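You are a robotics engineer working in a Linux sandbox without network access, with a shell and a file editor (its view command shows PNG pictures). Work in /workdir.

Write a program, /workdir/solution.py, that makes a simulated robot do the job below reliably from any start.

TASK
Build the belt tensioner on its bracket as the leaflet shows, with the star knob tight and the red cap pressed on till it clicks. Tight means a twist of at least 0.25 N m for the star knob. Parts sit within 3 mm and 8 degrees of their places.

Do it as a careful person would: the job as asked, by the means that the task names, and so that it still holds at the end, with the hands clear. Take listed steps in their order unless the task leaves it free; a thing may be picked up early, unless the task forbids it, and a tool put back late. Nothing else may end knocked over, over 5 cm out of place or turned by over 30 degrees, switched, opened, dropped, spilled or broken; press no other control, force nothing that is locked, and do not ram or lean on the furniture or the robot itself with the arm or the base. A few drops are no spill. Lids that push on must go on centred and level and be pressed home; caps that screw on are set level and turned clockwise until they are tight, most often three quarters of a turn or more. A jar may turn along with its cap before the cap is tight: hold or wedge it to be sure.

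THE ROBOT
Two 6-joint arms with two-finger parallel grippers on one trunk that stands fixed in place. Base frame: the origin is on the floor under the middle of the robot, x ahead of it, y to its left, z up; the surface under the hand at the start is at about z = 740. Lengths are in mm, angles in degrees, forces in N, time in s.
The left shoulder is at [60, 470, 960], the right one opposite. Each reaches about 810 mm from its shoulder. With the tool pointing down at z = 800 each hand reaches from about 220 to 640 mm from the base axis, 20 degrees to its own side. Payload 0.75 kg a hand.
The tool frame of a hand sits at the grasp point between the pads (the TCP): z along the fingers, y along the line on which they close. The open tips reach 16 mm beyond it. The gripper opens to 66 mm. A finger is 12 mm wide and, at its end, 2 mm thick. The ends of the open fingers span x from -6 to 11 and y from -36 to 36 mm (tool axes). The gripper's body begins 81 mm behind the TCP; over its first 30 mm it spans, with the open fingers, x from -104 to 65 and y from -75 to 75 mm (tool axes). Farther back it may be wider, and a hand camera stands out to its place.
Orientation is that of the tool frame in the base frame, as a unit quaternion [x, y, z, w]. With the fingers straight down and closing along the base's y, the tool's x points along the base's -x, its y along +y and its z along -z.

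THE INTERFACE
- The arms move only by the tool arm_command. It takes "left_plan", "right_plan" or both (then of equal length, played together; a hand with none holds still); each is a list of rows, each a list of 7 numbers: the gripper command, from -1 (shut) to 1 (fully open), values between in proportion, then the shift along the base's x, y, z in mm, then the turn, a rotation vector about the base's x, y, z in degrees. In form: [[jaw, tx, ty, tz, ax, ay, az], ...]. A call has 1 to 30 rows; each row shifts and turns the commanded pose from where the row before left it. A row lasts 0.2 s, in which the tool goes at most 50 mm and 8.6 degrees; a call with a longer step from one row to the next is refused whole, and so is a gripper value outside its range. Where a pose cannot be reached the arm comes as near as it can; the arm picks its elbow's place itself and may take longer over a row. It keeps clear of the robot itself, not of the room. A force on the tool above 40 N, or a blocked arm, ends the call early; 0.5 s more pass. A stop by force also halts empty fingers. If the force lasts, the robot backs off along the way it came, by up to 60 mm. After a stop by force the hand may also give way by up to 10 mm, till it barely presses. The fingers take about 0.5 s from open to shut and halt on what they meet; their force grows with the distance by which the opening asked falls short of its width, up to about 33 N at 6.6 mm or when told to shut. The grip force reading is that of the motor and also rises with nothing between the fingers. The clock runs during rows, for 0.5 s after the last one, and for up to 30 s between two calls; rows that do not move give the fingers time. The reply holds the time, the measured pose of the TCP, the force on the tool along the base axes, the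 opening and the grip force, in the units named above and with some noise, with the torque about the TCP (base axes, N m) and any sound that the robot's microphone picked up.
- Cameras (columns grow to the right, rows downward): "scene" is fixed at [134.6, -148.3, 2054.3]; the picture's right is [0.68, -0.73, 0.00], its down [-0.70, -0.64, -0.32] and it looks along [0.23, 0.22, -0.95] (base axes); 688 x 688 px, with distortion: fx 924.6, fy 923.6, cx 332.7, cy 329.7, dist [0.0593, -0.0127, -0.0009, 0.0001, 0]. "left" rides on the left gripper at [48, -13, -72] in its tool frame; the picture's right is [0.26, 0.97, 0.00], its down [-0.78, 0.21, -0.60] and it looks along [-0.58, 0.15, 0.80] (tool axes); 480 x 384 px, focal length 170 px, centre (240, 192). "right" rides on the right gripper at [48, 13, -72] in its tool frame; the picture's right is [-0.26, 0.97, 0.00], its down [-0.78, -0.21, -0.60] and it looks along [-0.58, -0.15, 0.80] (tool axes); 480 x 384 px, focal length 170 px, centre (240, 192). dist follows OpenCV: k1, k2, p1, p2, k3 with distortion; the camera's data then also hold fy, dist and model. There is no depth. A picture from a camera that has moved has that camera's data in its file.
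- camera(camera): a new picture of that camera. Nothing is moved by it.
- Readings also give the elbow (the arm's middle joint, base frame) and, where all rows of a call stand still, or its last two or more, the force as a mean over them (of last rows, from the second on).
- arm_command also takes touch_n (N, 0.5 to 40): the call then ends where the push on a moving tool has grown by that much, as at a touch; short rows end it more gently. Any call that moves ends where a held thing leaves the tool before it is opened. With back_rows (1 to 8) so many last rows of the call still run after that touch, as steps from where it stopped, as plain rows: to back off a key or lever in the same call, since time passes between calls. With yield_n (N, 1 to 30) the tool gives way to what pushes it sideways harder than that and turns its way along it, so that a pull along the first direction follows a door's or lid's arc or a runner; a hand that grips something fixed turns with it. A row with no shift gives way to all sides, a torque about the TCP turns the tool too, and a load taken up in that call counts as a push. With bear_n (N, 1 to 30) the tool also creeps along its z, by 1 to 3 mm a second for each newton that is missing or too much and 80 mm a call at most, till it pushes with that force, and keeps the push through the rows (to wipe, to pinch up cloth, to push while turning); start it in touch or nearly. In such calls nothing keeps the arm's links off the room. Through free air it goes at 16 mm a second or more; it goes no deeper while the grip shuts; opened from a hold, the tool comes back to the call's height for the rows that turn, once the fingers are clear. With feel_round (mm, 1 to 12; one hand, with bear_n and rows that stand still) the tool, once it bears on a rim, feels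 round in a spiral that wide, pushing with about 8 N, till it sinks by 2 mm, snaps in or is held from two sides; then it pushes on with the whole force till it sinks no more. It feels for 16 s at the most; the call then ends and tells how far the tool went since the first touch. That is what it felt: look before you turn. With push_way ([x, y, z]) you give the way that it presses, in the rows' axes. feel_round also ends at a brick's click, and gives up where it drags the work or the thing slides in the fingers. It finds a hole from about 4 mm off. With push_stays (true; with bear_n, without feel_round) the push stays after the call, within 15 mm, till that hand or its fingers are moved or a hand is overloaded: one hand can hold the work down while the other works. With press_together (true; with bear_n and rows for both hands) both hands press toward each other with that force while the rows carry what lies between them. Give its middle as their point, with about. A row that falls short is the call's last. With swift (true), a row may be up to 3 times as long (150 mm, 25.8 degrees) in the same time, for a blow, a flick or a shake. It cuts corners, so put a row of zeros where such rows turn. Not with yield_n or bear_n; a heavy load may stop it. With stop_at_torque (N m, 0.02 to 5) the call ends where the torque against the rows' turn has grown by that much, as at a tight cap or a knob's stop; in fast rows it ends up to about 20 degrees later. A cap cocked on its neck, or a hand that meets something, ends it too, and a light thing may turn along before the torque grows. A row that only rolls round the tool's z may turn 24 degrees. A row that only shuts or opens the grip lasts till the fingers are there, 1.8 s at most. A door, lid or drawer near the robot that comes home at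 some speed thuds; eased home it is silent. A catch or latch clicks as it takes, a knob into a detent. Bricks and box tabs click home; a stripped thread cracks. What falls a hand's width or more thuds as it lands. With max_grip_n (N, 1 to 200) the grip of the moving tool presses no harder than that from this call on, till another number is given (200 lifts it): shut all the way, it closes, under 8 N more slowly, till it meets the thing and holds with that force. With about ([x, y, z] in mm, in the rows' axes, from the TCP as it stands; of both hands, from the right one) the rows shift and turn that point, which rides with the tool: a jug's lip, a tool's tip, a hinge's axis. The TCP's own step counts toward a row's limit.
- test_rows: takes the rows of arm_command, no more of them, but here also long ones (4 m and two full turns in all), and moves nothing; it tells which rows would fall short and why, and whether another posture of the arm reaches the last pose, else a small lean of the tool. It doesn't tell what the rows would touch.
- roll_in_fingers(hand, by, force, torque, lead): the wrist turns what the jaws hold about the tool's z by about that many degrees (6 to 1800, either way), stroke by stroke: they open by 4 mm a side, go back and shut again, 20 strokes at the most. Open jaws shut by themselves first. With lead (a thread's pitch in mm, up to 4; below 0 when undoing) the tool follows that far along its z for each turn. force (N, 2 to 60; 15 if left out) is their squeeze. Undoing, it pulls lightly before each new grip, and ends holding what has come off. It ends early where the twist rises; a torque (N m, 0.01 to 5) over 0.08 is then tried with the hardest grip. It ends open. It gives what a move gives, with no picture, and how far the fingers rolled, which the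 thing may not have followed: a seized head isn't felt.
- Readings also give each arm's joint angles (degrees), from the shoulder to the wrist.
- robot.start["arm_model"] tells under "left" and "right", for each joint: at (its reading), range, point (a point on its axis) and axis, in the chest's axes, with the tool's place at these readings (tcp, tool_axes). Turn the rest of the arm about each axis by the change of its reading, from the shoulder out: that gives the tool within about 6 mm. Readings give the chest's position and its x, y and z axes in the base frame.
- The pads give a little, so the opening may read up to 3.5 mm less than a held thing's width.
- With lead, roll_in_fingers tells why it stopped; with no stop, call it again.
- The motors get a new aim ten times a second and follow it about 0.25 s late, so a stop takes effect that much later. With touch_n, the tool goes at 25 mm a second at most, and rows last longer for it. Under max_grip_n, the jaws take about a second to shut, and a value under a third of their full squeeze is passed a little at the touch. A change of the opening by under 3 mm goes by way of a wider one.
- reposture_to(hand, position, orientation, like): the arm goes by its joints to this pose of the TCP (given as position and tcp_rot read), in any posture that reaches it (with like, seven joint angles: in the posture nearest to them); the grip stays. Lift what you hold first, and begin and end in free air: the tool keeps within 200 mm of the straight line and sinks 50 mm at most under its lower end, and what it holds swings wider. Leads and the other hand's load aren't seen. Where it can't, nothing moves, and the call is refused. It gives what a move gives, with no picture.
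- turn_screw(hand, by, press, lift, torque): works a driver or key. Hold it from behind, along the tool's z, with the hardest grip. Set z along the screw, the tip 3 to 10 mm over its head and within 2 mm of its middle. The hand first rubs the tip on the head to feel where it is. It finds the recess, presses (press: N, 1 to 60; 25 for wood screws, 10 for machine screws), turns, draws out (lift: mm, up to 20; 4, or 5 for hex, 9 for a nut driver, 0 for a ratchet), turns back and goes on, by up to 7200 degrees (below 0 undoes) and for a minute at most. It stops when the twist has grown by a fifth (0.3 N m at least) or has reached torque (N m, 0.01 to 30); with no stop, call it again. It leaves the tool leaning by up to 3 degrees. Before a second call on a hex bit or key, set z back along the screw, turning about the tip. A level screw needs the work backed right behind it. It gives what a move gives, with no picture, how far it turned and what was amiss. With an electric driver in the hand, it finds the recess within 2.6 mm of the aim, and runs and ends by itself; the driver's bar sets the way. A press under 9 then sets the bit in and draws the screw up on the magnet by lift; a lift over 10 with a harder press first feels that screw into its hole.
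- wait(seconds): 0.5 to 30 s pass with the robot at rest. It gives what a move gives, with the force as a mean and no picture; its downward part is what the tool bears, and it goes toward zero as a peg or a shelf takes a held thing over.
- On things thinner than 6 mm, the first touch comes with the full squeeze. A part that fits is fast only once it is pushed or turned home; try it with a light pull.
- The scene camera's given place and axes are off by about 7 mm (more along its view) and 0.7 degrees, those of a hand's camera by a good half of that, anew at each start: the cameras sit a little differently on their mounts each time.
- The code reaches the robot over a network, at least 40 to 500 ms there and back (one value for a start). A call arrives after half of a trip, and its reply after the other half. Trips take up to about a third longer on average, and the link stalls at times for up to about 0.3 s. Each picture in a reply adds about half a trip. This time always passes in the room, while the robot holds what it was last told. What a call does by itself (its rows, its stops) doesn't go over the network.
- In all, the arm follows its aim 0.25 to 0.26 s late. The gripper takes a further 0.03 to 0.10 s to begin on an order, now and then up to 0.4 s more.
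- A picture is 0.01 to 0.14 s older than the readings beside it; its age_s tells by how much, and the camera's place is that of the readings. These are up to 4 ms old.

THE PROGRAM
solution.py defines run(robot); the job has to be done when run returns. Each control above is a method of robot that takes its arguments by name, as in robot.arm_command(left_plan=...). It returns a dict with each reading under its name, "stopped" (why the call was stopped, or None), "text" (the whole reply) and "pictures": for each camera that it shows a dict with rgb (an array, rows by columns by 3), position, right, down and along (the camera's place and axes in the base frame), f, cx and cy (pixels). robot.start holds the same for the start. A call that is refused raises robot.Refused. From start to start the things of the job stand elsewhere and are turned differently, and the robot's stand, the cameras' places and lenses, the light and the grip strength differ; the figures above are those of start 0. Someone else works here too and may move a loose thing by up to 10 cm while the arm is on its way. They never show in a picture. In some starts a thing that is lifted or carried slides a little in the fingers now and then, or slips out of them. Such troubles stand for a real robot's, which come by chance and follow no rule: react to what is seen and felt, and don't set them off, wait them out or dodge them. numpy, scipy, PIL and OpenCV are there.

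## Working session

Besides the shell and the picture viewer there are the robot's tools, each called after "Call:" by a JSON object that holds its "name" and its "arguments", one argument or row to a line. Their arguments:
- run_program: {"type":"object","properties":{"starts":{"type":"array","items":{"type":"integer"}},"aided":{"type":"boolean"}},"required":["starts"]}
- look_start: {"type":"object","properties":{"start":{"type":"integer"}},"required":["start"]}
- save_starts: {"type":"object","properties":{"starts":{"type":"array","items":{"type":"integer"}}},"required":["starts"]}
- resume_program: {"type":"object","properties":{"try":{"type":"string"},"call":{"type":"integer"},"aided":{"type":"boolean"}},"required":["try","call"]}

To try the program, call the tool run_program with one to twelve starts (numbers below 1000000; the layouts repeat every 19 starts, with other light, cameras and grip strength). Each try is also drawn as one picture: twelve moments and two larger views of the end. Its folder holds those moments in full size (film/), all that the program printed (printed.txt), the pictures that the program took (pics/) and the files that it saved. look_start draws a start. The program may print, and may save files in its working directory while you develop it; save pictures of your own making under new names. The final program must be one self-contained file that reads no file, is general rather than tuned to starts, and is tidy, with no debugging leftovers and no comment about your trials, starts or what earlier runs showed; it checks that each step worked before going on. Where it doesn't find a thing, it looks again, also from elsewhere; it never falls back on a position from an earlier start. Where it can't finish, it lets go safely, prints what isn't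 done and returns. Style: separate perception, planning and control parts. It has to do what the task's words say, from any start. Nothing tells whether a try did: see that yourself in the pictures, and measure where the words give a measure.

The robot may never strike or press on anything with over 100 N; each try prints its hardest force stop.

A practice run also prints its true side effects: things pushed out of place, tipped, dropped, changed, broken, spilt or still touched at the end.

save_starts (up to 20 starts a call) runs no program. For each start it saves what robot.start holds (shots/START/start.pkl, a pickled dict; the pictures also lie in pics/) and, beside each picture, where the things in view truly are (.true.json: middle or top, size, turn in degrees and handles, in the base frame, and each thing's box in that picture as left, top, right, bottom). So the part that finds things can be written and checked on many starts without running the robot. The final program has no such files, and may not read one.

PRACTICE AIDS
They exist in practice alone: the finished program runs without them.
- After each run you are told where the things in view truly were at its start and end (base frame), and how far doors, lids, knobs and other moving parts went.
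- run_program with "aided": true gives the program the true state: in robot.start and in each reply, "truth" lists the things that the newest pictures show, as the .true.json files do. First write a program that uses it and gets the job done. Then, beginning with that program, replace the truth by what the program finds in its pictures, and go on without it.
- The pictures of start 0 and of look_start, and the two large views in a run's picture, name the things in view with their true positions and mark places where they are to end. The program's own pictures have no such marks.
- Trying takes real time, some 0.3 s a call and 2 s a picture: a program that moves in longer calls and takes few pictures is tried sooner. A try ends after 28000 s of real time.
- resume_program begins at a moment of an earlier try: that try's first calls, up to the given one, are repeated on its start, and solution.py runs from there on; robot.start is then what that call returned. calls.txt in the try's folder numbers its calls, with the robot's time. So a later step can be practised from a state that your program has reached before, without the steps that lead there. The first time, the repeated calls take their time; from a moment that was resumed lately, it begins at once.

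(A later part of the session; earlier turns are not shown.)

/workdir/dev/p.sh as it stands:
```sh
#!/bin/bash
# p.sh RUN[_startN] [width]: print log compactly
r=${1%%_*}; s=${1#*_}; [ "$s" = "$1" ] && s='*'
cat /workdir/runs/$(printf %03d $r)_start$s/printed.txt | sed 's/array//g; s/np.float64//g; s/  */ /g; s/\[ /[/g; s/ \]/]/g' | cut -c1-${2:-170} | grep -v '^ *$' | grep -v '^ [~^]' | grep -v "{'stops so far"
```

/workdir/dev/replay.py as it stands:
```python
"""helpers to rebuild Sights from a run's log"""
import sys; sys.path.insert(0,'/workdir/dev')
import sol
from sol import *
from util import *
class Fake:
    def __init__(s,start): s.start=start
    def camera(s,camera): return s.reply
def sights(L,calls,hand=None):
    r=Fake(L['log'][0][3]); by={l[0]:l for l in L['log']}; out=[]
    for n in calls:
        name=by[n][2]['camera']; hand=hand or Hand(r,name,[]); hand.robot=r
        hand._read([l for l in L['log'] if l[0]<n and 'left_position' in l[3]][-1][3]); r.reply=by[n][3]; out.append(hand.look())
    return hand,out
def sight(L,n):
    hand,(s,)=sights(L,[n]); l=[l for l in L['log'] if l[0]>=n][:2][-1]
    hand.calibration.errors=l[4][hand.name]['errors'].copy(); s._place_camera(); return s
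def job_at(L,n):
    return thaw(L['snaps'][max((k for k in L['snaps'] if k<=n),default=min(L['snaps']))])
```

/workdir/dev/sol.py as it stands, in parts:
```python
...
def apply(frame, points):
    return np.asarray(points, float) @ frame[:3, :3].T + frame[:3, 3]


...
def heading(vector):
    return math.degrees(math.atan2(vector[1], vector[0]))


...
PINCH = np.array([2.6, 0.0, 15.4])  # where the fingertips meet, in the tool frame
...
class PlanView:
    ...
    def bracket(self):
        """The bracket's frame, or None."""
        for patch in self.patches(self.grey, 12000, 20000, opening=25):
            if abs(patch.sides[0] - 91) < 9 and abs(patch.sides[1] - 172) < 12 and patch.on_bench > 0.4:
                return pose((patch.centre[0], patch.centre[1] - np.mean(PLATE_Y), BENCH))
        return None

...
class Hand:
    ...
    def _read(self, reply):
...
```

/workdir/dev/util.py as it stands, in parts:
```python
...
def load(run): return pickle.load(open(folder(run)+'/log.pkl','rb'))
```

Call:
{"name": "run_program", "arguments": {
  "starts": [333,334,335,336,337,338,339,340,341,342,343,344],
  "aided": true
}}

```text
start 333: the program ran to its end; ended at 589 s after 272 calls; force stops 0; side effects: none; picture: runs/042_start333/film.png
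truly, at the start (base frame, mm): flanged bush middle [637.0, 107.0, 750.0], turned 45.0 degrees; tensioner arm middle [576.0, 263.0, 771.0], turned -52.0 degrees; clamp washer middle [376.0, 118.0, 744.0], turned 156.0 degrees; axle spacer middle [444.0, -13.0, 745.0], turned -83.0 degrees; sealed bearing middle [349.0, -54.0, 745.0], turned -8.0 degrees; flanged idler middle [597.0, -97.0, 755.0], turned 65.0 degrees; sealed bearing middle [446.0, -105.0, 745.0], turned -38.0 degrees; star knob middle [469.0, 398.0, 752.0], turned -66.0 degrees; retaining cap middle [433.0, 41.0, 747.0], turned 54.0 degrees
truly, at the end (base frame, mm): tensioner arm middle [521.0, 50.0, 787.0], turned -90.0 degrees; clamp washer middle [520.0, 95.0, 774.0], turned 146.0 degrees; axle spacer middle [521.0, 5.0, 775.0], turned -81.0 degrees; sealed bearing middle [521.0, 5.0, 785.0], turned -38.0 degrees; flanged idler middle [521.0, 5.0, 795.0], turned 80.0 degrees; sealed bearing middle [520.0, 5.0, 805.0], turned -17.0 degrees; star knob middle [520.0, 95.0, 789.0], turned -124.0 degrees; retaining cap middle [520.0, 5.0, 818.0], turned 48.0 degrees

start 334: the program ran to its end; ended at 714 s after 383 calls; force stops 0; side effects: none; picture: runs/042_start334/film.png
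truly, at the start (base frame, mm): flanged bush middle [363.0, 83.0, 750.0], turned 5.0 degrees; tensioner arm middle [601.0, 131.0, 771.0], turned -29.0 degrees; clamp washer middle [466.0, 202.0, 744.0], turned 11.0 degrees; axle spacer middle [581.0, -197.0, 745.0], turned 30.0 degrees; sealed bearing middle [314.0, -64.0, 745.0], turned -92.0 degrees; flanged idler middle [468.0, -337.0, 755.0], turned 111.0 degrees; sealed bearing middle [555.0, -257.0, 745.0], turned 114.0 degrees; star knob middle [393.0, 283.0, 752.0], turned -91.0 degrees; retaining cap middle [613.0, 51.0, 747.0], turned 94.0 degrees
truly, at the end (base frame, mm): tensioner arm middle [520.0, -49.0, 787.0], turned -90.0 degrees; clamp washer middle [520.0, -6.0, 774.0], turned 11.0 degrees; flanged idler middle [521.0, -94.0, 795.0], turned 135.0 degrees; sealed bearing middle [520.0, -94.0, 805.0], turned 138.0 degrees; star knob middle [520.0, -5.0, 789.0], turned -122.0 degrees; retaining cap middle [520.0, -94.0, 818.0], turned -127.0 degrees

start 335: the program ran to its end; ended at 1146 s after 578 calls; force stops 0; side effects: none; picture: runs/042_start335/film.png
truly, at the start (base frame, mm): flanged bush middle [274.0, 299.0, 750.0], turned -105.0 degrees; tensioner arm middle [448.0, 256.0, 771.0], turned 144.0 degrees; clamp washer middle [606.0, 274.0, 744.0], turned 156.0 degrees; axle spacer middle [600.0, -176.0, 745.0], turned 153.0 degrees; sealed bearing middle [620.0, 215.0, 745.0], turned 4.0 degrees; flanged idler middle [475.0, -52.0, 755.0], turned 83.0 degrees; sealed bearing middle [601.0, -60.0, 745.0], turned -36.0 degrees; star knob middle [642.0, 367.0, 752.0], turned -164.0 degrees; retaining cap middle [339.0, -182.0, 747.0], turned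 90.0 degrees
truly, at the end (base frame, mm): flanged bush middle [520.0, 145.0, 760.0], turned -30.0 degrees; tensioner arm middle [520.0, 101.0, 787.0], turned -91.0 degrees; clamp washer middle [520.0, 145.0, 774.0], turned 144.0 degrees; axle spacer middle [580.0, -79.0, 745.0], turned 167.0 degrees; sealed bearing middle [621.0, 215.0, 745.0], turned 4.0 degrees; flanged idler middle [475.0, -52.0, 755.0], turned 83.0 degrees; sealed bearing middle [601.0, -60.0, 745.0], turned -36.0 degrees; star knob middle [520.0, 145.0, 789.0], turned 109.0 degrees; retaining cap middle [339.0, -182.0, 747.0], turned 90.0 degrees

start 336: the program ran to its end; ended at 820 s after 433 calls; force stops 0; side effects: none; picture: runs/042_start336/film.png
truly, at the start (base frame, mm): flanged bush middle [405.0, 70.0, 750.0], turned 23.0 degrees; tensioner arm middle [522.0, 191.0, 771.0], turned -65.0 degrees; clamp washer middle [609.0, 371.0, 744.0], turned 23.0 degrees; axle spacer middle [597.0, -291.0, 745.0], turned 61.0 degrees; sealed bearing middle [489.0, -190.0, 745.0], turned 70.0 degrees; flanged idler middle [351.0, -47.0, 755.0], turned 138.0 degrees; sealed bearing middle [576.0, -178.0, 745.0], turned 93.0 degrees; star knob middle [655.0, 181.0, 752.0], turned 10.0 degrees; retaining cap middle [331.0, -147.0, 747.0], turned 84.0 degrees
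truly, at the end (base frame, mm): tensioner arm middle [520.0, -49.0, 787.0], turned -90.0 degrees; clamp washer middle [521.0, -6.0, 774.0], turned -28.0 degrees; sealed bearing middle [521.0, -95.0, 805.0], turned 59.0 degrees; flanged idler middle [521.0, -94.0, 795.0], turned 137.0 degrees; sealed bearing middle [521.0, -94.0, 785.0], turned 111.0 degrees; star knob middle [520.0, -5.0, 789.0], turned -71.0 degrees; retaining cap middle [521.0, -95.0, 818.0], turned 41.0 degrees

start 337: the program ran to its end; ended at 877 s after 420 calls; force stops 0; side effects: none; picture: runs/042_start337/film.png
truly, at the start (base frame, mm): flanged bush middle [419.0, 127.0, 750.0], turned 130.0 degrees; tensioner arm middle [625.0, 215.0, 771.0], turned 133.0 degrees; clamp washer middle [437.0, 196.0, 744.0], turned -168.0 degrees; axle spacer middle [398.0, -39.0, 745.0], turned -168.0 degrees; sealed bearing middle [643.0, -294.0, 745.0], turned -20.0 degrees; flanged idler middle [609.0, -69.0, 755.0], turned 15.0 degrees; sealed bearing middle [396.0, -236.0, 745.0], turned -85.0 degrees; star knob middle [528.0, 226.0, 752.0], turned -63.0 degrees; retaining cap middle [289.0, -59.0, 747.0], turned -129.0 degrees
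truly, at the end (base frame, mm): tensioner arm middle [520.0, 101.0, 787.0], turned -91.0 degrees; clamp washer middle [520.0, 145.0, 774.0], turned -154.0 degrees; flanged idler middle [520.0, 55.0, 795.0], turned 27.0 degrees; sealed bearing middle [520.0, 55.0, 805.0], turned -108.0 degrees; star knob middle [520.0, 145.0, 789.0], turned -84.0 degrees; retaining cap middle [520.0, 55.0, 818.0], turned -96.0 degrees

start 338: the program ran to its end; ended at 883 s after 414 calls; force stops 0; side effects: none; picture: runs/042_start338/film.png
truly, at the start (base frame, mm): flanged bush middle [690.0, 228.0, 750.0], turned -147.0 degrees; tensioner arm middle [515.0, 336.0, 771.0], turned -133.0 degrees; clamp washer middle [621.0, 89.0, 744.0], turned 130.0 degrees; axle spacer middle [441.0, -52.0, 745.0], turned -100.0 degrees; sealed bearing middle [517.0, -27.0, 745.0], turned 173.0 degrees; flanged idler middle [553.0, -193.0, 755.0], turned 96.0 degrees; sealed bearing middle [375.0, -148.0, 745.0], turned 86.0 degrees; star knob middle [301.0, 289.0, 752.0], turned -42.0 degrees; retaining cap middle [394.0, 90.0, 747.0], turned -113.0 degrees
truly, at the end (base frame, mm): tensioner arm middle [521.0, 151.0, 787.0], turned -90.0 degrees; clamp washer middle [521.0, 195.0, 774.0], turned 156.0 degrees; sealed bearing middle [521.0, 105.0, 805.0], turned 164.0 degrees; flanged idler middle [521.0, 105.0, 795.0], turned 171.0 degrees; star knob middle [520.0, 195.0, 789.0], turned 64.0 degrees; retaining cap middle [521.0, 105.0, 818.0], turned -148.0 degrees

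start 339: the program ran to its end; ended at 773 s after 418 calls; force stops 0; side effects: none; picture: runs/042_start339/film.png
truly, at the start (base frame, mm): flanged bush middle [429.0, 233.0, 750.0], turned -119.0 degrees; tensioner arm middle [531.0, 424.0, 771.0], turned 115.0 degrees; clamp washer middle [627.0, 206.0, 744.0], turned 93.0 degrees; axle spacer middle [617.0, -33.0, 745.0], turned 138.0 degrees; sealed bearing middle [500.0, -130.0, 745.0], turned 176.0 degrees; flanged idler middle [511.0, -11.0, 755.0], turned 102.0 degrees; sealed bearing middle [308.0, 33.0, 745.0], turned 103.0 degrees; star knob middle [323.0, 347.0, 752.0], turned -39.0 degrees; retaining cap middle [431.0, -244.0, 747.0], turned 155.0 degrees
truly, at the end (base frame, mm): tensioner arm middle [521.0, 151.0, 787.0], turned -89.0 degrees; clamp washer middle [521.0, 195.0, 774.0], turned 96.0 degrees; sealed bearing middle [521.0, 105.0, 805.0], turned 151.0 degrees; flanged idler middle [522.0, 105.0, 795.0], turned -25.0 degrees; star knob middle [520.0, 195.0, 789.0], turned -144.0 degrees; retaining cap middle [521.0, 105.0, 818.0], turned 108.0 degrees

start 340: the program ran to its end; ended at 734 s after 521 calls; force stops 0; side effects: none; picture: runs/042_start340/film.png
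truly, at the start (base frame, mm): flanged bush middle [391.0, 30.0, 750.0], turned -101.0 degrees; tensioner arm middle [605.0, 276.0, 771.0], turned -48.0 degrees; clamp washer middle [453.0, 312.0, 744.0], turned -128.0 degrees; axle spacer middle [501.0, -17.0, 745.0], turned 89.0 degrees; sealed bearing middle [517.0, -79.0, 745.0], turned -177.0 degrees; flanged idler middle [634.0, 137.0, 755.0], turned -147.0 degrees; sealed bearing middle [436.0, -82.0, 745.0], turned 112.0 degrees; star knob middle [724.0, 343.0, 752.0], turned 129.0 degrees; retaining cap middle [516.0, 250.0, 747.0], turned -47.0 degrees
truly, at the end (base frame, mm): tensioner arm middle [520.0, 101.0, 787.0], turned -90.0 degrees; clamp washer middle [520.0, 144.0, 774.0], turned -119.0 degrees; axle spacer middle [501.0, -17.0, 745.0], turned 89.0 degrees; sealed bearing middle [517.0, -79.0, 745.0], turned -177.0 degrees; flanged idler middle [634.0, 137.0, 755.0], turned -147.0 degrees; sealed bearing middle [436.0, -82.0, 745.0], turned 112.0 degrees; star knob middle [379.0, 141.0, 752.0], turned 80.0 degrees; retaining cap middle [516.0, 250.0, 747.0], turned -47.0 degrees

start 341: the program ran to its end; ended at 1060 s after 502 calls; force stops 18, the hardest at 62 N; side effects: none; picture: runs/042_start341/film.png
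truly, at the start (base frame, mm): flanged bush middle [619.0, 60.0, 750.0], turned 160.0 degrees; tensioner arm middle [375.0, 363.0, 771.0], turned 53.0 degrees; clamp washer middle [642.0, 179.0, 744.0], turned -2.0 degrees; axle spacer middle [632.0, 258.0, 745.0], turned 56.0 degrees; sealed bearing middle [437.0, -45.0, 745.0], turned 107.0 degrees; flanged idler middle [316.0, -49.0, 755.0], turned 104.0 degrees; sealed bearing middle [573.0, -240.0, 745.0], turned 40.0 degrees; star knob middle [618.0, 315.0, 752.0], turned 86.0 degrees; retaining cap middle [376.0, 193.0, 747.0], turned -41.0 degrees
truly, at the end (base frame, mm): tensioner arm middle [521.0, 101.0, 787.0], turned -90.0 degrees; clamp washer middle [520.0, 145.0, 774.0], turned -23.0 degrees; flanged idler middle [521.0, 56.0, 795.0], turned 149.0 degrees; sealed bearing middle [521.0, 55.0, 805.0], turned 50.0 degrees; star knob middle [520.0, 145.0, 789.0], turned -92.0 degrees; retaining cap middle [521.0, 56.0, 818.0], turned -33.0 degrees

start 342: the program ran to its end; ended at 775 s after 417 calls; force stops 1, the hardest at 40 N; side effects: none; picture: runs/042_start342/film.png
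truly, at the start (base frame, mm): flanged bush middle [408.0, 126.0, 750.0], turned 137.0 degrees; tensioner arm middle [625.0, 157.0, 771.0], turned -90.0 degrees; clamp washer middle [480.0, 419.0, 744.0], turned 0.0 degrees; axle spacer middle [456.0, -21.0, 745.0], turned -93.0 degrees; sealed bearing middle [433.0, 35.0, 745.0], turned -160.0 degrees; flanged idler middle [611.0, 4.0, 755.0], turned -109.0 degrees; sealed bearing middle [503.0, -132.0, 745.0], turned 87.0 degrees; star knob middle [336.0, 283.0, 752.0], turned 171.0 degrees; retaining cap middle [383.0, -249.0, 747.0], turned 125.0 degrees
truly, at the end (base frame, mm): tensioner arm middle [521.0, 100.0, 787.0], turned -90.0 degrees; clamp washer middle [520.0, 145.0, 774.0], turned -46.0 degrees; flanged idler middle [521.0, 55.0, 795.0], turned -14.0 degrees; sealed bearing middle [520.0, 55.0, 805.0], turned 63.0 degrees; star knob middle [520.0, 145.0, 789.0], turned 121.0 degrees; retaining cap middle [520.0, 55.0, 818.0], turned 143.0 degrees

start 343: the program ran to its end; ended at 665 s after 337 calls; force stops 0; side effects: none; picture: runs/042_start343/film.png
truly, at the start (base frame, mm): flanged bush middle [392.0, 263.0, 750.0], turned 119.0 degrees; tensioner arm middle [573.0, 404.0, 771.0], turned 45.0 degrees; clamp washer middle [676.0, 212.0, 744.0], turned -52.0 degrees; axle spacer middle [370.0, -147.0, 745.0], turned 133.0 degrees; sealed bearing middle [434.0, -57.0, 745.0], turned -134.0 degrees; flanged idler middle [600.0, -150.0, 755.0], turned -53.0 degrees; sealed bearing middle [398.0, 165.0, 745.0], turned 81.0 degrees; star knob middle [552.0, 307.0, 752.0], turned 164.0 degrees; retaining cap middle [610.0, 95.0, 747.0], turned -53.0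 degrees
truly, at the end (base frame, mm): tensioner arm middle [520.0, 151.0, 787.0], turned -89.0 degrees; clamp washer middle [520.0, 194.0, 774.0], turned -82.0 degrees; axle spacer middle [370.0, -147.0, 745.0], turned 133.0 degrees; sealed bearing middle [434.0, -57.0, 745.0], turned -134.0 degrees; flanged idler middle [600.0, -150.0, 755.0], turned -53.0 degrees; sealed bearing middle [398.0, 165.0, 745.0], turned 81.0 degrees; star knob middle [531.0, 257.0, 752.0], turned -115.0 degrees; retaining cap middle [610.0, 95.0, 747.0], turned -53.0 degrees

start 344: the program ran to its end; ended at 877 s after 381 calls; force stops 1, the hardest at 40 N; side effects: none; picture: runs/042_start344/film.png
truly, at the start (base frame, mm): flanged bush middle [552.0, 210.0, 750.0], turned 112.0 degrees; tensioner arm middle [314.0, 172.0, 771.0], turned -37.0 degrees; clamp washer middle [371.0, 42.0, 744.0], turned -58.0 degrees; axle spacer middle [676.0, -377.0, 745.0], turned -65.0 degrees; sealed bearing middle [706.0, 253.0, 745.0], turned -31.0 degrees; flanged idler middle [588.0, -218.0, 755.0], turned 9.0 degrees; sealed bearing middle [588.0, -290.0, 745.0], turned 142.0 degrees; star knob middle [508.0, 511.0, 752.0], turned 52.0 degrees; retaining cap middle [481.0, 70.0, 747.0], turned 145.0 degrees
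truly, at the end (base frame, mm): tensioner arm middle [570.0, 51.0, 787.0], turned -91.0 degrees; clamp washer middle [570.0, 94.0, 774.0], turned -30.0 degrees; sealed bearing middle [681.0, 82.0, 745.0], turned 141.0 degrees; flanged idler middle [570.0, 6.0, 795.0], turned 28.0 degrees; sealed bearing middle [570.0, 5.0, 785.0], turned 138.0 degrees; star knob middle [570.0, 95.0, 789.0], turned -163.0 degrees; retaining cap middle [481.0, 70.0, 747.0], turned 145.0 degrees
```

```bash
cd /workdir && cat > dev/dropstat.py <<'E'
import sys,glob,pickle,re; import numpy as np
for d in sorted(glob.glob('/workdir/runs/%03d_start*'%int(sys.argv[1]))):
    t=open(d+'/printed.txt',errors='ignore').read(); L=pickle.load(open(d+'/log.pkl','rb'))['log']
    print(d[14:], 'built' if 'is built' in t else 'FAILED', [x[:40] for x in sorted(set(re.findall(r'Trouble: (.*)',t))) if 'slipped' not in x])
    out=[]
    for m in re.finditer(r'\[(\d+)\] DROP ([a-z ]+) (\d+) \[(.*?)\]',t):
        n=int(m[1]); p=np.array(m[4].split(),float); last=None
        for l in L:
            if n<=l[0]<=n+6:
                x=[x for x in l[3].get('truth') or [] if x['name']==m[2]]
                if x: last=min(x,key=lambda x:np.linalg.norm(x['centre'][:2]-p[:2]))
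        out.append(f"{m[2].split()[-1]}@{n} z{p[2]-740:.0f}" + (' ?' if not last else f" TILT{last['tilt']}"*(last['tilt']>3)+f" ON{last['foot_top_z'][0]-740:.0f}"*(last['foot_top_z'][0]>741)))
    print('     ','; '.join(out))
E
python3 dev/dropstat.py 42
```

```text
042_start333 built []
      knob@100 z86
042_start334 built []
      knob@126 z87; idler@283 z130; cap@339 z38
042_start335 FAILED ['no axle spacer is to be seen.']
      bush@32 z85; bush@50 z87; arm@90 z83; washer@127 z78; knob@172 z86 TILT52; knob@200 z86 TILT52; spacer@273 z114; spacer@292 z114
042_start336 built []
      bush@32 z89; arm@74 z35; washer@125 z77; washer@144 z78; bearing@293 z117; idler@340 z133; idler@359 z131
042_start337 built []
      arm@70 z79; washer@114 z79; washer@132 z79; knob@174 z86 TILT52; knob@193 z89; spacer@258 z116; bearing@299 z115; bearing@358 z116 ON40
042_start338 built ['no hand can take the clamp washer where ']
      bush@34 z85; bush@51 z86; knob@139 z88 TILT53; knob@158 z86 TILT53; spacer@229 z116 TILT180; idler@306 z131; idler@325 z134; cap@385 z115
042_start339 built []
      arm@52 z78; arm@69 z72; spacer@193 z115; spacer@212 z115; idler@295 z126 TILT180; cap@374 z37
042_start340 FAILED ['the star knob does not go on.']
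      knob@95 z91; knob@112 z78 TILT180
042_start341 built ['the left arm was stopped on its way.', 'the retaining cap does not go on.']
      knob@102 z86; knob@121 z85 TILT52; spacer@188 z112; spacer@212 z17; bearing@276 z115; bearing@294 z115; cap@381 z115 TILT180; cap@470 z35
042_start342 built []
      bush@34 z84; bush@53 z88; arm@91 z67; knob@155 z83; bearing@242 z114; bearing@260 z113; idler@299 z49; bearing@332 z113 ON40; bearing@350 z112 ON40; cap@384 z113
042_start343 FAILED ['no star knob is to be seen.', 'the left hand cannot go straight on from']
      knob@107 z91; knob@127 z87 TILT180
042_start344 FAILED ['no hand can take the sealed bearing wher']
      bush@32 z86; knob@131 z88 TILT52; idler@259 z131; bearing@300 z115 ON40; bearing@316 z115 ON40
```

```bash
cd /workdir && dev/p.sh 42_341 170 | sed -n '/DROP retaining cap/,$p' | grep -v "bracket \|hold " | head -75
```

```text
[381] DROP retaining cap 7 [524.19 68.23 854.71] [([444.0, 122.0, 747.0], [740.0, 755.0], -152.0, 180)]
Trouble: the retaining cap has slipped out of the fingers.
== call 381 real 1227s: trouble
== call 382 real 1229s: retaining cap
[384] overview [522.5 148.75] [('cap', ([448., 126.]))]
[387] seated 115/115 43/56 [-0.05 -0.14 -13.22 0. 0.1 -0.] [([444.0, 122.0, 747.0], [740.0, 755.0], -152.0, 180)]
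[389] seated 183/183 28/48 None [([444.0, 122.0, 747.0], [740.0, 755.0], -152.0, 180)]
[389] plan retaining cap left (27, 336, ([522.75, 58.9 , 809.5]), (0.33))
[391] locate retaining cap 56/56 [447.86 126.15 740.] [-1.47 -0.49 0.19 0. 0. -0.] [([444.0, 122.0, 747.0], [740.0, 755.0], -152.0, 180)]
[391] plan retaining cap left (27, 336, ([522.75, 58.9 , 809.5]), (0.28))
[393] locate retaining cap 56/56 [446.38 125.66 740.19] [-0.03 -0.26 0.33 0. 0. -0.] [([444.0, 122.0, 747.0], [740.0, 755.0], -152.0, 180)]
[395] at grip [-0.35 -1.19 -0.3 0.07 0.09 -0.27]
[396] closed 24.9 26.7 [0.33 -0.96 -0.37 0.02 0.34 -0.41]
[400] arm 44/44 [0.06 -0.01 0.02 0. -0. -0.01]
[403] arm 44/44 [-0.02 -0.05 0.02 0. -0. -0.01]
[403] off [0.68 -0.48 18.07 -0.14 -0.29 0.05]
== call 403 real 1278s: aligned
[404] down 8.57 [0.06 -0.8 10.8] [0.2, -1.4, 4.7]
[405] down 2.8 [1.38 -1.39 10.18] [-1.9, 0.9, 9.0]
[406] down 1.68 [1.68 -1.31 10.41] [6.6, -9.2, 2.5]
[407] down 1.41 [0.72 -0.33 10.52] [9.0, -12.8, 1.2]
[408] down 1.02 [0.84 -0.35 10.53] [8.6, -10.5, 3.3]
[409] down 0.53 [0.16 0.15 10.36] [8.6, -11.6, 2.5]
[410] down -0.14 [1.08 -0.52 10.42] [7.9, -10.6, 2.8]
[413] arm 46/46 [0.06 -0.03 0.02 0. -0. -0.02]
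[413] off [-1.49 -0.85 17.57 -0.32 0.95 0.14]
== call 413 real 1357s: aligned
[414] down 13.07 [-1.45 -0.89 12.78] [-7.5, 9.5, 1.0]
[415] down 9.78 [-0.32 -0.92 10.99] [-5.1, 5.9, 2.4]
[416] down 2.99 [1.88 -2.34 10.09] [2.1, -5.2, 10.1]
[417] down 1.59 [2. -1.56 10.61] [5.5, -7.9, 3.1]
[418] down 1.61 [1.15 -0.17 10.23] [9.1, -11.1, 2.9]
[419] down 0.73 [1.27 0.32 10.45] [8.6, -10.8, 2.9]
[420] down 0.45 [1.03 0.87 10.44] [8.6, -11.9, 3.3]
[421] down -0.06 [1.02 1.17 10.46] [8.9, -10.4, 2.3]
[424] arm 43/43 [-0.04 0.02 0.02 0. -0. 0.14]
[424] off [1.51 1.28 18.17 0.43 -0.7 0.07]
== call 424 real 1436s: aligned
[425] down 13.67 [1.5 1.21 16.06] [-1.4, 2.6, 2.2]
[426] down 13.06 [0.82 0.09 15.37] [-0.9, 0.4, 2.8]
[427] down 7.37 [0.24 -0.59 10.58] [1.1, -1.5, 4.2]
[428] down 2.58 [1. -1.18 9.99] [2.9, -4.9, 10.5]
[429] down 1.49 [0.55 -1.21 10.52] [5.8, -7.8, 0.4]
[430] down 1.52 [0.64 -0.93 10.31] [8.1, -11.5, 1.8]
[431] down 0.81 [0.51 -0.98 10.53] [8.5, -10.1, 2.9]
[432] down 0.53 [0.36 -0.42 10.53] [8.6, -11.7, 3.1]
[433] down 0.03 [0.96 -0.06 10.44] [8.6, -11.7, 4.0]
[436] arm 45/46 [0.01 0.09 0.01 -0. -0. -0.01]
[436] off [-1.43 -0.55 17.73 -0.36 0.61 -0.15]
== call 436 real 1519s: aligned
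[437] down 13.23 [-1.52 -0.6 14.04] [-5.2, 6.6, 0.6]
[438] down 11.04 [-0.17 0.11 11.65] [-7.0, 10.6, 1.0]
[439] down 3.65 [1.57 -1.52 10.66] [1.3, -1.9, 5.5]
[440] down 2.16 [1.79 -0.9 10.77] [2.1, -2.9, 1.8]
[441] down 1.77 [1.11 0.04 10.77] [9.0, -9.7, 1.5]
[442] down 1.27 [0.65 0.22 10.7] [7.9, -12.2, 1.8]
[443] down 0.7 [0.81 0.36 10.7] [10.1, -11.5, 2.0]
[444] down 0.2 [0.18 0.79 10.5] [9.0, -11.2, 2.9]
[447] arm 44/44 [-0.02 -0.07 0.02 0. -0. 0.07]
[447] off [1.73 1.59 17.75 -0.03 -0.4 0.1]
== call 447 real 1595s: aligned
[448] down 13.25 [1.11 0.38 14.39] [-3.3, 4.8, 2.6]
[449] down 11.39 [1.53 -0.66 13.61] [1.4, -1.2, 2.5]
[450] down 10.61 [0.31 0.09 11.03] [6.1, -7.8, -1.3]
[451] down 3.03 [1.14 -0.64 10.72] [-6.1, 8.0, 8.2]
[452] down 2.22 [1.72 -1.74 10.74] [1.8, -1.0, 2.1]
[453] down 1.74 [-0.17 -0.96 10.77] [7.0, -10.1, 2.3]
[454] down 1.27 [0.67 -1.28 10.86] [8.8, -11.0, 1.6]
[455] down 0.86 [0.09 -0.43 10.8] [8.6, -10.3, 2.1]
[456] down 0.3 [0.83 -0.21 10.8] [8.3, -11.6, 2.4]
[459] arm 46/46 [0.06 0.05 0.03 0. -0. -0.02]
[459] off [-1.27 -1.84 17.01 -0.2 0.4 -0.28]
== call 459 real 1677s: aligned
[460] down 12.51 [-0.72 -2.36 13.13] [0.2, -0.2, 2.7]
[461] down 10.13 [0. -0.72 10.54] [4.0, -7.9, 7.2]
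```

```bash
cd /workdir && dev/p.sh 42_340 170 | sed -n '/112\] DROP/,$p' | head -24; echo; dev/p.sh 42_343 170 | sed -n '/127\] DROP/,$p' | head -24; echo;  dev/p.sh 42_344 170 | sed -n '/316\] DROP/,$p' | head -14; python3 dev/masks.py 42_335:295
```

```text
[112] DROP star knob 21 [548.18 185.43 817.51] [([676.0, 221.0, 752.0], [740.0, 763.0], -157.0, 180)]
Trouble: the star knob has slipped out of the fingers.
== call 112 real 258s: trouble
== call 113 real 260s: star knob
[115] overview [505.62 151.88] [('bearing', ([424., -71.])), ('cap', ([503., 255.])), ('bearing', ([504., -68.])), ('spacer', ([489., -8.])), ('idler', ([619., 144.])), (
[117] seated 141/152 6/72 None [([676.0, 221.0, 752.0], [740.0, 763.0], -157.0, 180)]
[119] seated 135/135 12/72 None [([676.0, 221.0, 752.0], [740.0, 763.0], -157.0, 180)]
[119] plan star knob left (27, 300, ([505.62, 151.88, 777.5]), (0.6))
[121] locate star knob 80/90 [655. 225.23 740.] [6.92 3.13 -0.71 0. 0. 23.7] [([676.0, 221.0, 752.0], [740.0, 763.0], -157.0, 180)]
[121] plan star knob left (32, 280, ([590., 275., 740.]), (3.93))
[123] locate star knob 79/90 [661.93 228.36 739.29] [-1.06 0.2 -1.03 0. 0. 0.37] [([676.0, 221.0, 752.0], [740.0, 763.0], -157.0, 180)]
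[126] at grip [0.09 -0.52 0.19 -0.01 -0.09 -0.23]
[127] closed 35.3 25.1 [1.16 -0.26 0.54 -0.04 -0.07 0.22]
[129] hold 62/79 35.3 [-0.55 -0.41 -3.68 0.88 2. -4.5]
[133] put down [590.26 274.76 735.31]
[134] plan star knob left (27, 300, ([505.62, 151.88, 777.5]), (0.08))
[136] locate star knob 80/90 [590.26 274.76 740.] [0.28 0.68 -0.72 0. 0. -0.62] [([605.0, 268.0, 752.0], [740.0, 763.0], -150.0, 180)]
[136] plan star knob left (27, 300, ([505.62, 151.88, 777.5]), (0.08))
[138] locate star knob 78/90 [590.54 275.44 739.28] [-0.15 -0.13 -1.04 0. 0. 0.22] [([605.0, 268.0, 752.0], [740.0, 763.0], -150.0, 180)]
[140] at grip [0.4 -0.25 -0.43 0.14 -0.16 0.12]
[141] closed 36.1 24.7 [1.18 -0.18 -0.22 0.2 -0.49 -0.23]
[143] hold 55/71 36.1 [0.62 -0.33 -4.88 0.35 -2.58 -0.34]
[145] bracket 128/128 [-0.19 0.22 0.42]
[145] hold 57/72 36.1 [-0.15 -0.34 -5.7 0.04 -0.21 -0.07]

[127] DROP star knob 4 [524.44 214.82 827.12] [([531.0, 257.0, 752.0], [740.0, 763.0], -115.0, 180)]
Trouble: the star knob has slipped out of the fingers.
== call 127 real 335s: trouble
== call 128 real 337s: star knob
[130] overview [524.38 207.5] [('bearing', ([401., 178.])), ('bearing', ([438., -44.])), ('cap', ([616., 108.])), ('spacer', ([375., -136.])), ('idler', ([604., -138.])),
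[132] seated 119/119 5/51 None [([531.0, 257.0, 752.0], [740.0, 763.0], -115.0, 180)]
[134] seated 203/208 9/72 None [([531.0, 257.0, 752.0], [740.0, 763.0], -115.0, 180)]
[134] plan star knob left (40, 30, ([524.38, 207.5 , 777.5]), (2.27))
[136] locate star knob 66/90 [535.79 264.88 740.] None [([531.0, 257.0, 752.0], [740.0, 763.0], -115.0, 180)]
[136] locate star knob 66/90 [537.62 267.57 740.] None [([531.0, 257.0, 752.0], [740.0, 763.0], -115.0, 180)]
[136] locate star knob 69/90 [535.79 264.88 740.] None [([531.0, 257.0, 752.0], [740.0, 763.0], -115.0, 180)]
[136] locate star knob 68/90 [537.62 267.57 740.] None [([531.0, 257.0, 752.0], [740.0, 763.0], -115.0, 180)]
[138] searched [535.79 264.88 751.5] [('bearing', ([401., 178.])), ('bearing', ([438., -44.])), ('cap', ([616., 108.])), ('spacer', ([375., -136.])), ('idler', ([604., -1
[140] overview [524.38 207.5] [('bearing', ([401., 178.])), ('bearing', ([438., -44.])), ('cap', ([616., 108.])), ('spacer', ([375., -136.])), ('idler', ([604., -138.]))]
[142] searched [560. 270. 740.] [('bearing', ([401., 178.])), ('bearing', ([438., -44.])), ('cap', ([616., 108.])), ('spacer', ([375., -136.])), ('idler', ([604., -138.])
[144] searched [560. 90. 740.] [('bearing', ([401., 178.])), ('bearing', ([438., -44.])), ('cap', ([616., 108.])), ('spacer', ([375., -136.])), ('idler', ([604., -138.]))
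[146] searched [560. 450. 740.] [('bearing', ([438., -44.])), ('cap', ([616., 108.])), ('spacer', ([375., -136.])), ('idler', ([604., -138.]))]
[148] searched [330. 270. 740.] [('bearing', ([438., -44.])), ('cap', ([616., 108.])), ('spacer', ([375., -136.])), ('idler', ([604., -138.])), ('bearing', ([401., 177.])
[150] searched [330. 90. 740.] [('bearing', ([438., -44.])), ('cap', ([616., 108.])), ('spacer', ([375., -136.])), ('idler', ([604., -138.])), ('bearing', ([401., 177.]))
[152] searched [330. 450. 740.] [('bearing', ([438., -44.])), ('cap', ([616., 108.])), ('spacer', ([375., -136.])), ('idler', ([604., -138.])), ('bearing', ([401., 177.])
[155] searched [560. -90. 740.] [('bearing', ([438., -44.])), ('cap', ([616., 108.])), ('spacer', ([375., -136.])), ('idler', ([604., -138.]))]
[157] searched [330. -90. 740.] [('bearing', ([438., -44.])), ('cap', ([616., 108.])), ('spacer', ([375., -136.])), ('idler', ([604., -138.]))]
[159] searched [560. -270. 740.] [('bearing', ([438., -44.])), ('cap', ([616., 108.])), ('spacer', ([375., -136.])), ('idler', ([604., -138.]))]
[161] searched [330. -270. 740.] [('bearing', ([438., -44.])), ('cap', ([616., 108.])), ('spacer', ([375., -136.])), ('idler', ([604., -138.]))]

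[316] DROP sealed bearing 11 [549.13 4.24 854.62] [([634.0, 95.0, 745.0], [740.0, 750.0], -42.0, 0), ([570.0, 5.0, 785.0], [780.0, 790.0], 138.0, 0)]
Trouble: the sealed bearing has slipped out of the fingers.
== call 316 real 965s: trouble
== call 317 real 967s: sealed bearing
[319] overview [558.12 90.62] [('cap', ([471., 66.])), ('bearing', ([623., 90.]))]
[321] seated 121/121 9/91 None [([634.0, 95.0, 745.0], [740.0, 750.0], -42.0, 0), ([570.0, 5.0, 785.0], [780.0, 790.0], 138.0, 0)]
[321] seated 9/91 11/124 None [([634.0, 95.0, 745.0], [740.0, 750.0], -42.0, 0), ([570.0, 5.0, 785.0], [780.0, 790.0], 138.0, 0)]
[323] seated 151/154 10/98 None [([634.0, 95.0, 745.0], [740.0, 750.0], -42.0, 0), ([570.0, 5.0, 785.0], [780.0, 790.0], 138.0, 0)]
[323] seated 10/98 11/124 None [([634.0, 95.0, 745.0], [740.0, 750.0], -42.0, 0), ([570.0, 5.0, 785.0], [780.0, 790.0], 138.0, 0)]
[323] plan sealed bearing left (36, 264, ([540., 200., 740.]), (8.36))
[325] locate sealed bearing 120/124 [623.12 90. 740.] [-0.78 0.57 -0.53 0. 0. -0.] [([634.0, 95.0, 745.0], [740.0, 750.0], -42.0, 0), ([570.0, 5.0, 785.0], [780.0, 790.0]
[325] plan sealed bearing left (32, 264, ([540., 200., 740.]), (9.83))
[327] locate sealed bearing 118/124 [622.35 90.57 739.47] [0.04 -0.1 -0.13 0. 0. -0.] [([634.0, 95.0, 745.0], [740.0, 750.0], -42.0, 0), ([570.0, 5.0, 785.0], [780.0, 790
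[329] at grip [-0.49 -0.01 -1.46 0.12 -0.04 -0.14]
```

```bash
cd /workdir && dev/p.sh 42_341 150 | grep -n -B6 -A3 "stopped" | grep -v "bracket " | head -50; echo; dev/p.sh 42_344 150 | sed -n '/329\] at grip/,$p' | head -14; dev/p.sh 42_343 150 | grep -B4 "cannot go" | head -12
```

```text
151-[195] plan axle spacer left (-10, 144, ([565., 250., 740.]), (3.81))
152-[197] locate axle spacer 54/64 [576.98 152.98 740.] [1.31 -0.86 -0.23 0. 0. 0.] [([576.0, 148.0, 745.0], [740.0, 750.0], 45.0, 0)]
153-[197] plan axle spacer left (32, 336, ([522.5 , 58.75, 769.5]), (3.01))
154-[199] locate axle spacer 59/64 [578.28 152.12 739.77] [-0.74 -0.28 -0.11 0. 0. -0.] [([576.0, 148.0, 745.0], [740.0, 750.0], 45.0, 0)]
155-[204] at grip [1.82 -0.9 4.15 0.18 -0.47 0.05]
156-[205] closed 22.3 27.4 [3.44 -0.42 2.18 0.08 -0.38 -0.09]
157: ! 206 arm_command {'stopped': 'stopped in row 4 (left hand): the force on the tool passed its limit at 40 N (the readings are from after the stop); t
158-[207] hold 55/56 22.3 [-0.45 -0.68 -0.45 0.32 1.39 -0.]
159: ! 208 arm_command {'stopped': 'stopped in row 3 (left hand): the force on the tool passed its limit at 50 N (the readings are from after the stop); t
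160:Trouble: the left arm was stopped on its way.
161-== call 208 real 712s: trouble
162: ! 209 arm_command {'stopped': 'stopped in row 3 (left hand): the force on the tool passed its limit at 40 N (the readings are from after the stop); t
163: ! 210 arm_command {'stopped': 'stopped in row 3 (left hand): the force on the tool passed its limit at 53 N (the readings are from after the stop); t
164: ! 211 arm_command {'stopped': 'stopped in row 3 (left hand): the force on the tool passed its limit at 40 N (the readings are from after the stop); t
165: ! 212 arm_command {'stopped': 'stopped in row 3 (left hand): the force on the tool passed its limit at 53 N (the readings are from after the stop); t
166-[212] DROP axle spacer 4 [571.5 150.13 756.72] [([576.0, 148.0, 745.0], [740.0, 750.0], 45.0, 0)]
167: ! 213 arm_command {'stopped': 'stopped in row 3 (left hand): the force on the tool passed its limit at 44 N (the readings are from after the stop); t
168: ! 214 arm_command {'stopped': 'stopped in row 3 (left hand): the force on the tool passed its limit at 49 N (the readings are from after the stop); t
169: ! 215 arm_command {'stopped': 'stopped in row 3 (left hand): the force on the tool passed its limit at 40 N (the readings are from after the stop); t
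170: ! 216 arm_command {'stopped': 'stopped in row 3 (left hand): the force on the tool passed its limit at 62 N (the readings are from after the stop); t
171: ! 217 arm_command {'stopped': 'stopped in row 3 (left hand): the force on the tool passed its limit at 40 N (the readings are from after the stop); t
172: ! 218 arm_command {'stopped': 'stopped in row 3 (left hand): the force on the tool passed its limit at 58 N (the readings are from after the stop); t
173: ! 219 arm_command {'stopped': 'stopped in row 3 (left hand): the force on the tool passed its limit at 40 N (the readings are from after the stop); t
174: ! 220 arm_command {'stopped': 'stopped in row 3 (left hand): the force on the tool passed its limit at 61 N (the readings are from after the stop); t
175: ! 221 arm_command {'stopped': 'stopped in row 3 (left hand): the force on the tool passed its limit at 40 N (the readings are from after the stop); t
176: ! 222 arm_command {'stopped': 'stopped in row 3 (left hand): the force on the tool passed its limit at 57 N (the readings are from after the stop); t
177: ! 223 arm_command {'stopped': 'stopped in row 3 (left hand): the force on the tool passed its limit at 40 N (the readings are from after the stop); t
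178: ! 224 arm_command {'stopped': 'stopped in row 3 (left hand): the force on the tool passed its limit at 49 N (the readings are from after the stop); t
179-== call 224 real 774s: axle spacer
180-[227] overview [522.5 148.75] [('cap', ([380., 195.])), ('bearing', ([442., -39.])), ('bearing', ([580., -232.])), ('idler', ([323., -45.])), ('spacer
181-[229] seated 148/150 11/24 None [([576.0, 145.0, 745.0], [740.0, 750.0], 46.0, 0)]

[329] at grip [-0.49 -0.01 -1.46 0.12 -0.04 -0.14]
[330] closed 30.8 23.3 [-2.39 -2.01 -1.75 0.06 0.32 -0.28]
[332] hold 115/116 31.2 [-0.51 -0.05 -1.36 0.02 3.01 -0.]
 ! 333 arm_command {'stopped': 'stopped in row 2 (left hand): the force on the tool passed its limit at 40 N (the readings are from after the stop); t
Trouble: the sealed bearing has slipped out of the fingers.
== call 333 real 1043s: trouble
== call 334 real 1047s: sealed bearing
[336] overview [558.12 90.62] [('cap', ([471., 66.])), ('bearing', ([670., 78.]))]
[338] seated 121/121 10/91 None [([681.0, 82.0, 745.0], [740.0, 750.0], 141.0, 0), ([570.0, 5.0, 785.0], [780.0, 790.0], 138.0, 0)]
[338] seated 10/91 11/124 None [([681.0, 82.0, 745.0], [740.0, 750.0], 141.0, 0), ([570.0, 5.0, 785.0], [780.0, 790.0], 138.0, 0)]
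[340] seated 103/103 10/95 None [([681.0, 82.0, 745.0], [740.0, 750.0], 141.0, 0), ([570.0, 5.0, 785.0], [780.0, 790.0], 138.0, 0)]
[340] seated 10/95 9/124 None [([681.0, 82.0, 745.0], [740.0, 750.0], 141.0, 0), ([570.0, 5.0, 785.0], [780.0, 790.0], 138.0, 0)]
[340] plan sealed bearing left None
[343] locate sealed bearing 122/124 [670. 77.5 740.] [-0.81 -0.12 -0.54 0. 0. 0.] [([681.0, 82.0, 745.0], [740.0, 750.0], 141.0, 0), ([570.0, 5.0, 785
[216] locate star knob 66/90 [536.01 270.59 739.28] None [([531.0, 257.0, 752.0], [740.0, 763.0], -115.0, 180)]
[216] locate star knob 49/90 [537.03 263.11 740.] None [([531.0, 257.0, 752.0], [740.0, 763.0], -115.0, 180)]
[216] locate star knob 67/90 [536.01 270.59 739.28] None [([531.0, 257.0, 752.0], [740.0, 763.0], -115.0, 180)]
[216] locate star knob 58/90 [537.03 263.11 740.] [-9.36 12.27 1.09 57.88 -30.43 146.56] [([531.0, 257.0, 752.0], [740.0, 763.0], -115.0, 180)]
Trouble: the left hand cannot go straight on from here.
```

View /workdir/view/a.png

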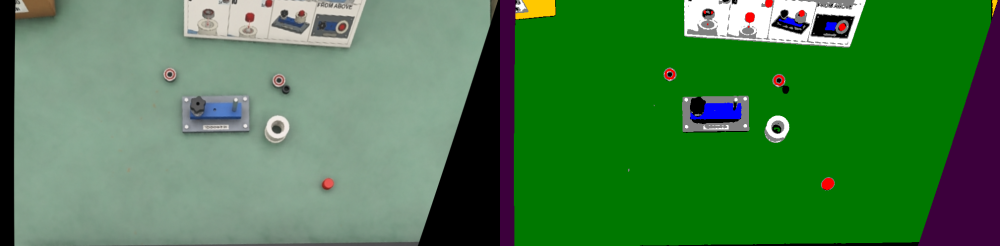

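```bash
cd /workdir && python3 dev/show.py 42_341 199 207 r42_344 327 332 z=2 half=100 n=4 raw=1; cat > /tmp/t.py <<'E'
import sys; sys.path.insert(0,'/workdir/dev')
from replay import *
for run,a,b in (('42_341',200,226),('42_344',328,334)):
    L=load(run); job=job_at(L,a); h=job.hands[0]; print(job.bench.bracket[:3,3])
    for n,name,k,o,H in L['log']:
        if a<=n<=b and name=='arm_command':
            h.calibration.errors=H['left']['errors']; h._read(o); t=h.tool
            print(n,len(k.get('left_plan',[])),np.sum(k.get('left_plan',[[0]*7])[:3],0)[1:4].round(1),apply(t,PINCH).round(1),'closing',round(heading(t[:3,1])),o['left_force'],o['left_finger_gap'],str(o['stopped'])[8:17])
E
python3 /tmp/t.py
```

```text
[522.5  148.75 740.  ]
200 4 [  0.2  -1.8 -17.4] [579.6 153.6 747.3] closing -88 [-8.5, 5.3, 7.3] 36.5 
201 2 [ 0.6 -1.5 -0.6] [580.3 152.6 747.3] closing -87 [-7.7, 6.1, 9.4] 37.5 
202 2 [-0.3 -0.5 -1. ] [580.6 152.3 747.2] closing -87 [-8.4, 7.3, 9.5] 37.6 
203 2 [-0.6 -0.2 -1.1] [581.  151.7 747.3] closing -87 [-9.1, 7.1, 10.6] 37.6 
204 3 [-0.7  0.2 -5.2] [581.5 151.2 747.1] closing -87 [-12.6, 11.0, 16.7] 38.3 
205 3 [ 4.1 -1.  14.8] [583.1 151.6 745.2] closing -87 [-1.8, 3.2, 0.4] 22.3 
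206 4 [ 2.2  0.7 17.4] [582.8 151.4 745.3] closing -88 [4.9, -4.5, -0.2] 22.3 in row 4 
208 10 [ 0.5  2.  67.8] [582.5 150.7 745.4] closing -88 [4.3, -3.4, -0.7] 22.3 in row 3 
209 3 [ 0.1  0.7 27. ] [582.3 151.3 745.4] closing -88 [4.9, -3.9, -0.6] 22.3 in row 3 
210 11 [ 0.3  1.8 67.4] [581.9 150.3 745.2] closing -89 [5.2, -3.3, -0.3] 22.4 in row 3 
211 3 [ 0.2  0.6 27.1] [581.8 150.9 745.3] closing -88 [5.8, -4.7, -0.4] 22.4 in row 3 
212 11 [ 0.4  1.7 67.4] [581.5 150.6 745.2] closing -89 [5.4, -4.8, -0.2] 22.8 in row 3 
213 3 [ 0.2  0.6 27.2] [581.4 150.3 745.1] closing -89 [5.9, -4.0, 0.1] 22.3 in row 3 
214 11 [ 0.5  1.5 67.6] [581.4 149.9 745.2] closing -89 [6.0, -3.5, -0.6] 22.5 in row 3 
215 3 [ 0.2  0.5 27.2] [581.4 150.1 745.3] closing -89 [4.6, -3.0, 0.5] 22.5 in row 3 
216 11 [ 0.6  1.4 67.2] [581.2 149.9 745.4] closing -89 [4.9, -3.5, 0.5] 22.4 in row 3 
217 3 [ 0.3  0.5 27.3] [581.  149.7 745.3] closing -89 [4.3, -3.3, 0.0] 22.4 in row 3 
218 11 [ 0.8  1.2 67.1] [580.1 148.8 745.7] closing -90 [11.4, -9.9, -4.9] 22.4 in row 3 
219 3 [ 0.4  0.3 27.5] [581.1 149.4 746.3] closing -89 [4.9, -3.1, -3.9] 22.3 in row 3 
220 11 [ 0.9  1.  66. ] [580.5 149.  746.5] closing -89 [4.4, -1.8, -5.9] 22.3 in row 3 
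221 3 [ 0.4  0.3 27.6] [580.5 149.6 746.7] closing -89 [5.0, -3.6, -3.3] 22.3 in row 3 
222 11 [ 1.1  0.8 65.6] [579.5 149.7 746.9] closing -89 [2.8, -3.3, -2.9] 22.3 in row 3 
223 3 [ 0.4  0.2 27.7] [579.3 149.9 746.9] closing -88 [4.2, -3.4, -3.9] 22.3 in row 3 
224 11 [ 1.3  0.6 65.4] [578.8 149.6 746.8] closing -88 [5.2, -3.8, -4.2] 22.3 in row 3 
225 30 [ 1.4  0.4 65.3] [ 363.8  525.1 1052.3] closing -23 [5.0, 0.6, 1.8] 66.0 
226 1 [-0. -0. -0.] [ 363.5  524.9 1052.2] closing -23 [5.9, 0.7, 1.1] 66.0 
[558.12  90.62 740.  ]
328 3 [  2.9  -4.5 -13.7] [625.3  89.5 748.7] closing -96 [-5.6, 4.6, 2.1] 42.1 
329 2 [-0.8  0.3  5.1] [622.7  90.5 744.3] closing -96 [-0.6, 1.4, -1.1] 42.1 
330 2 [0. 0. 0.] [620.7  88.4 744. ] closing -96 [-1.8, 1.4, 0.3] 30.8 
331 4 [-2.1 -2.2 20. ] [616.9  88.9 746. ] closing -96 [25.0, -21.4, -17.5] 31.2 
333 11 [-5.2  2.4 47.7] [612.5  85.5 749. ] closing -95 [2.5, -3.4, 6.4] 23.6 in row 2 
334 5 [ 0.6 -0.6  8.5] [613.3  88.7 760.9] closing -96 [11.3, -10.1, -4.0] 40.8 
```

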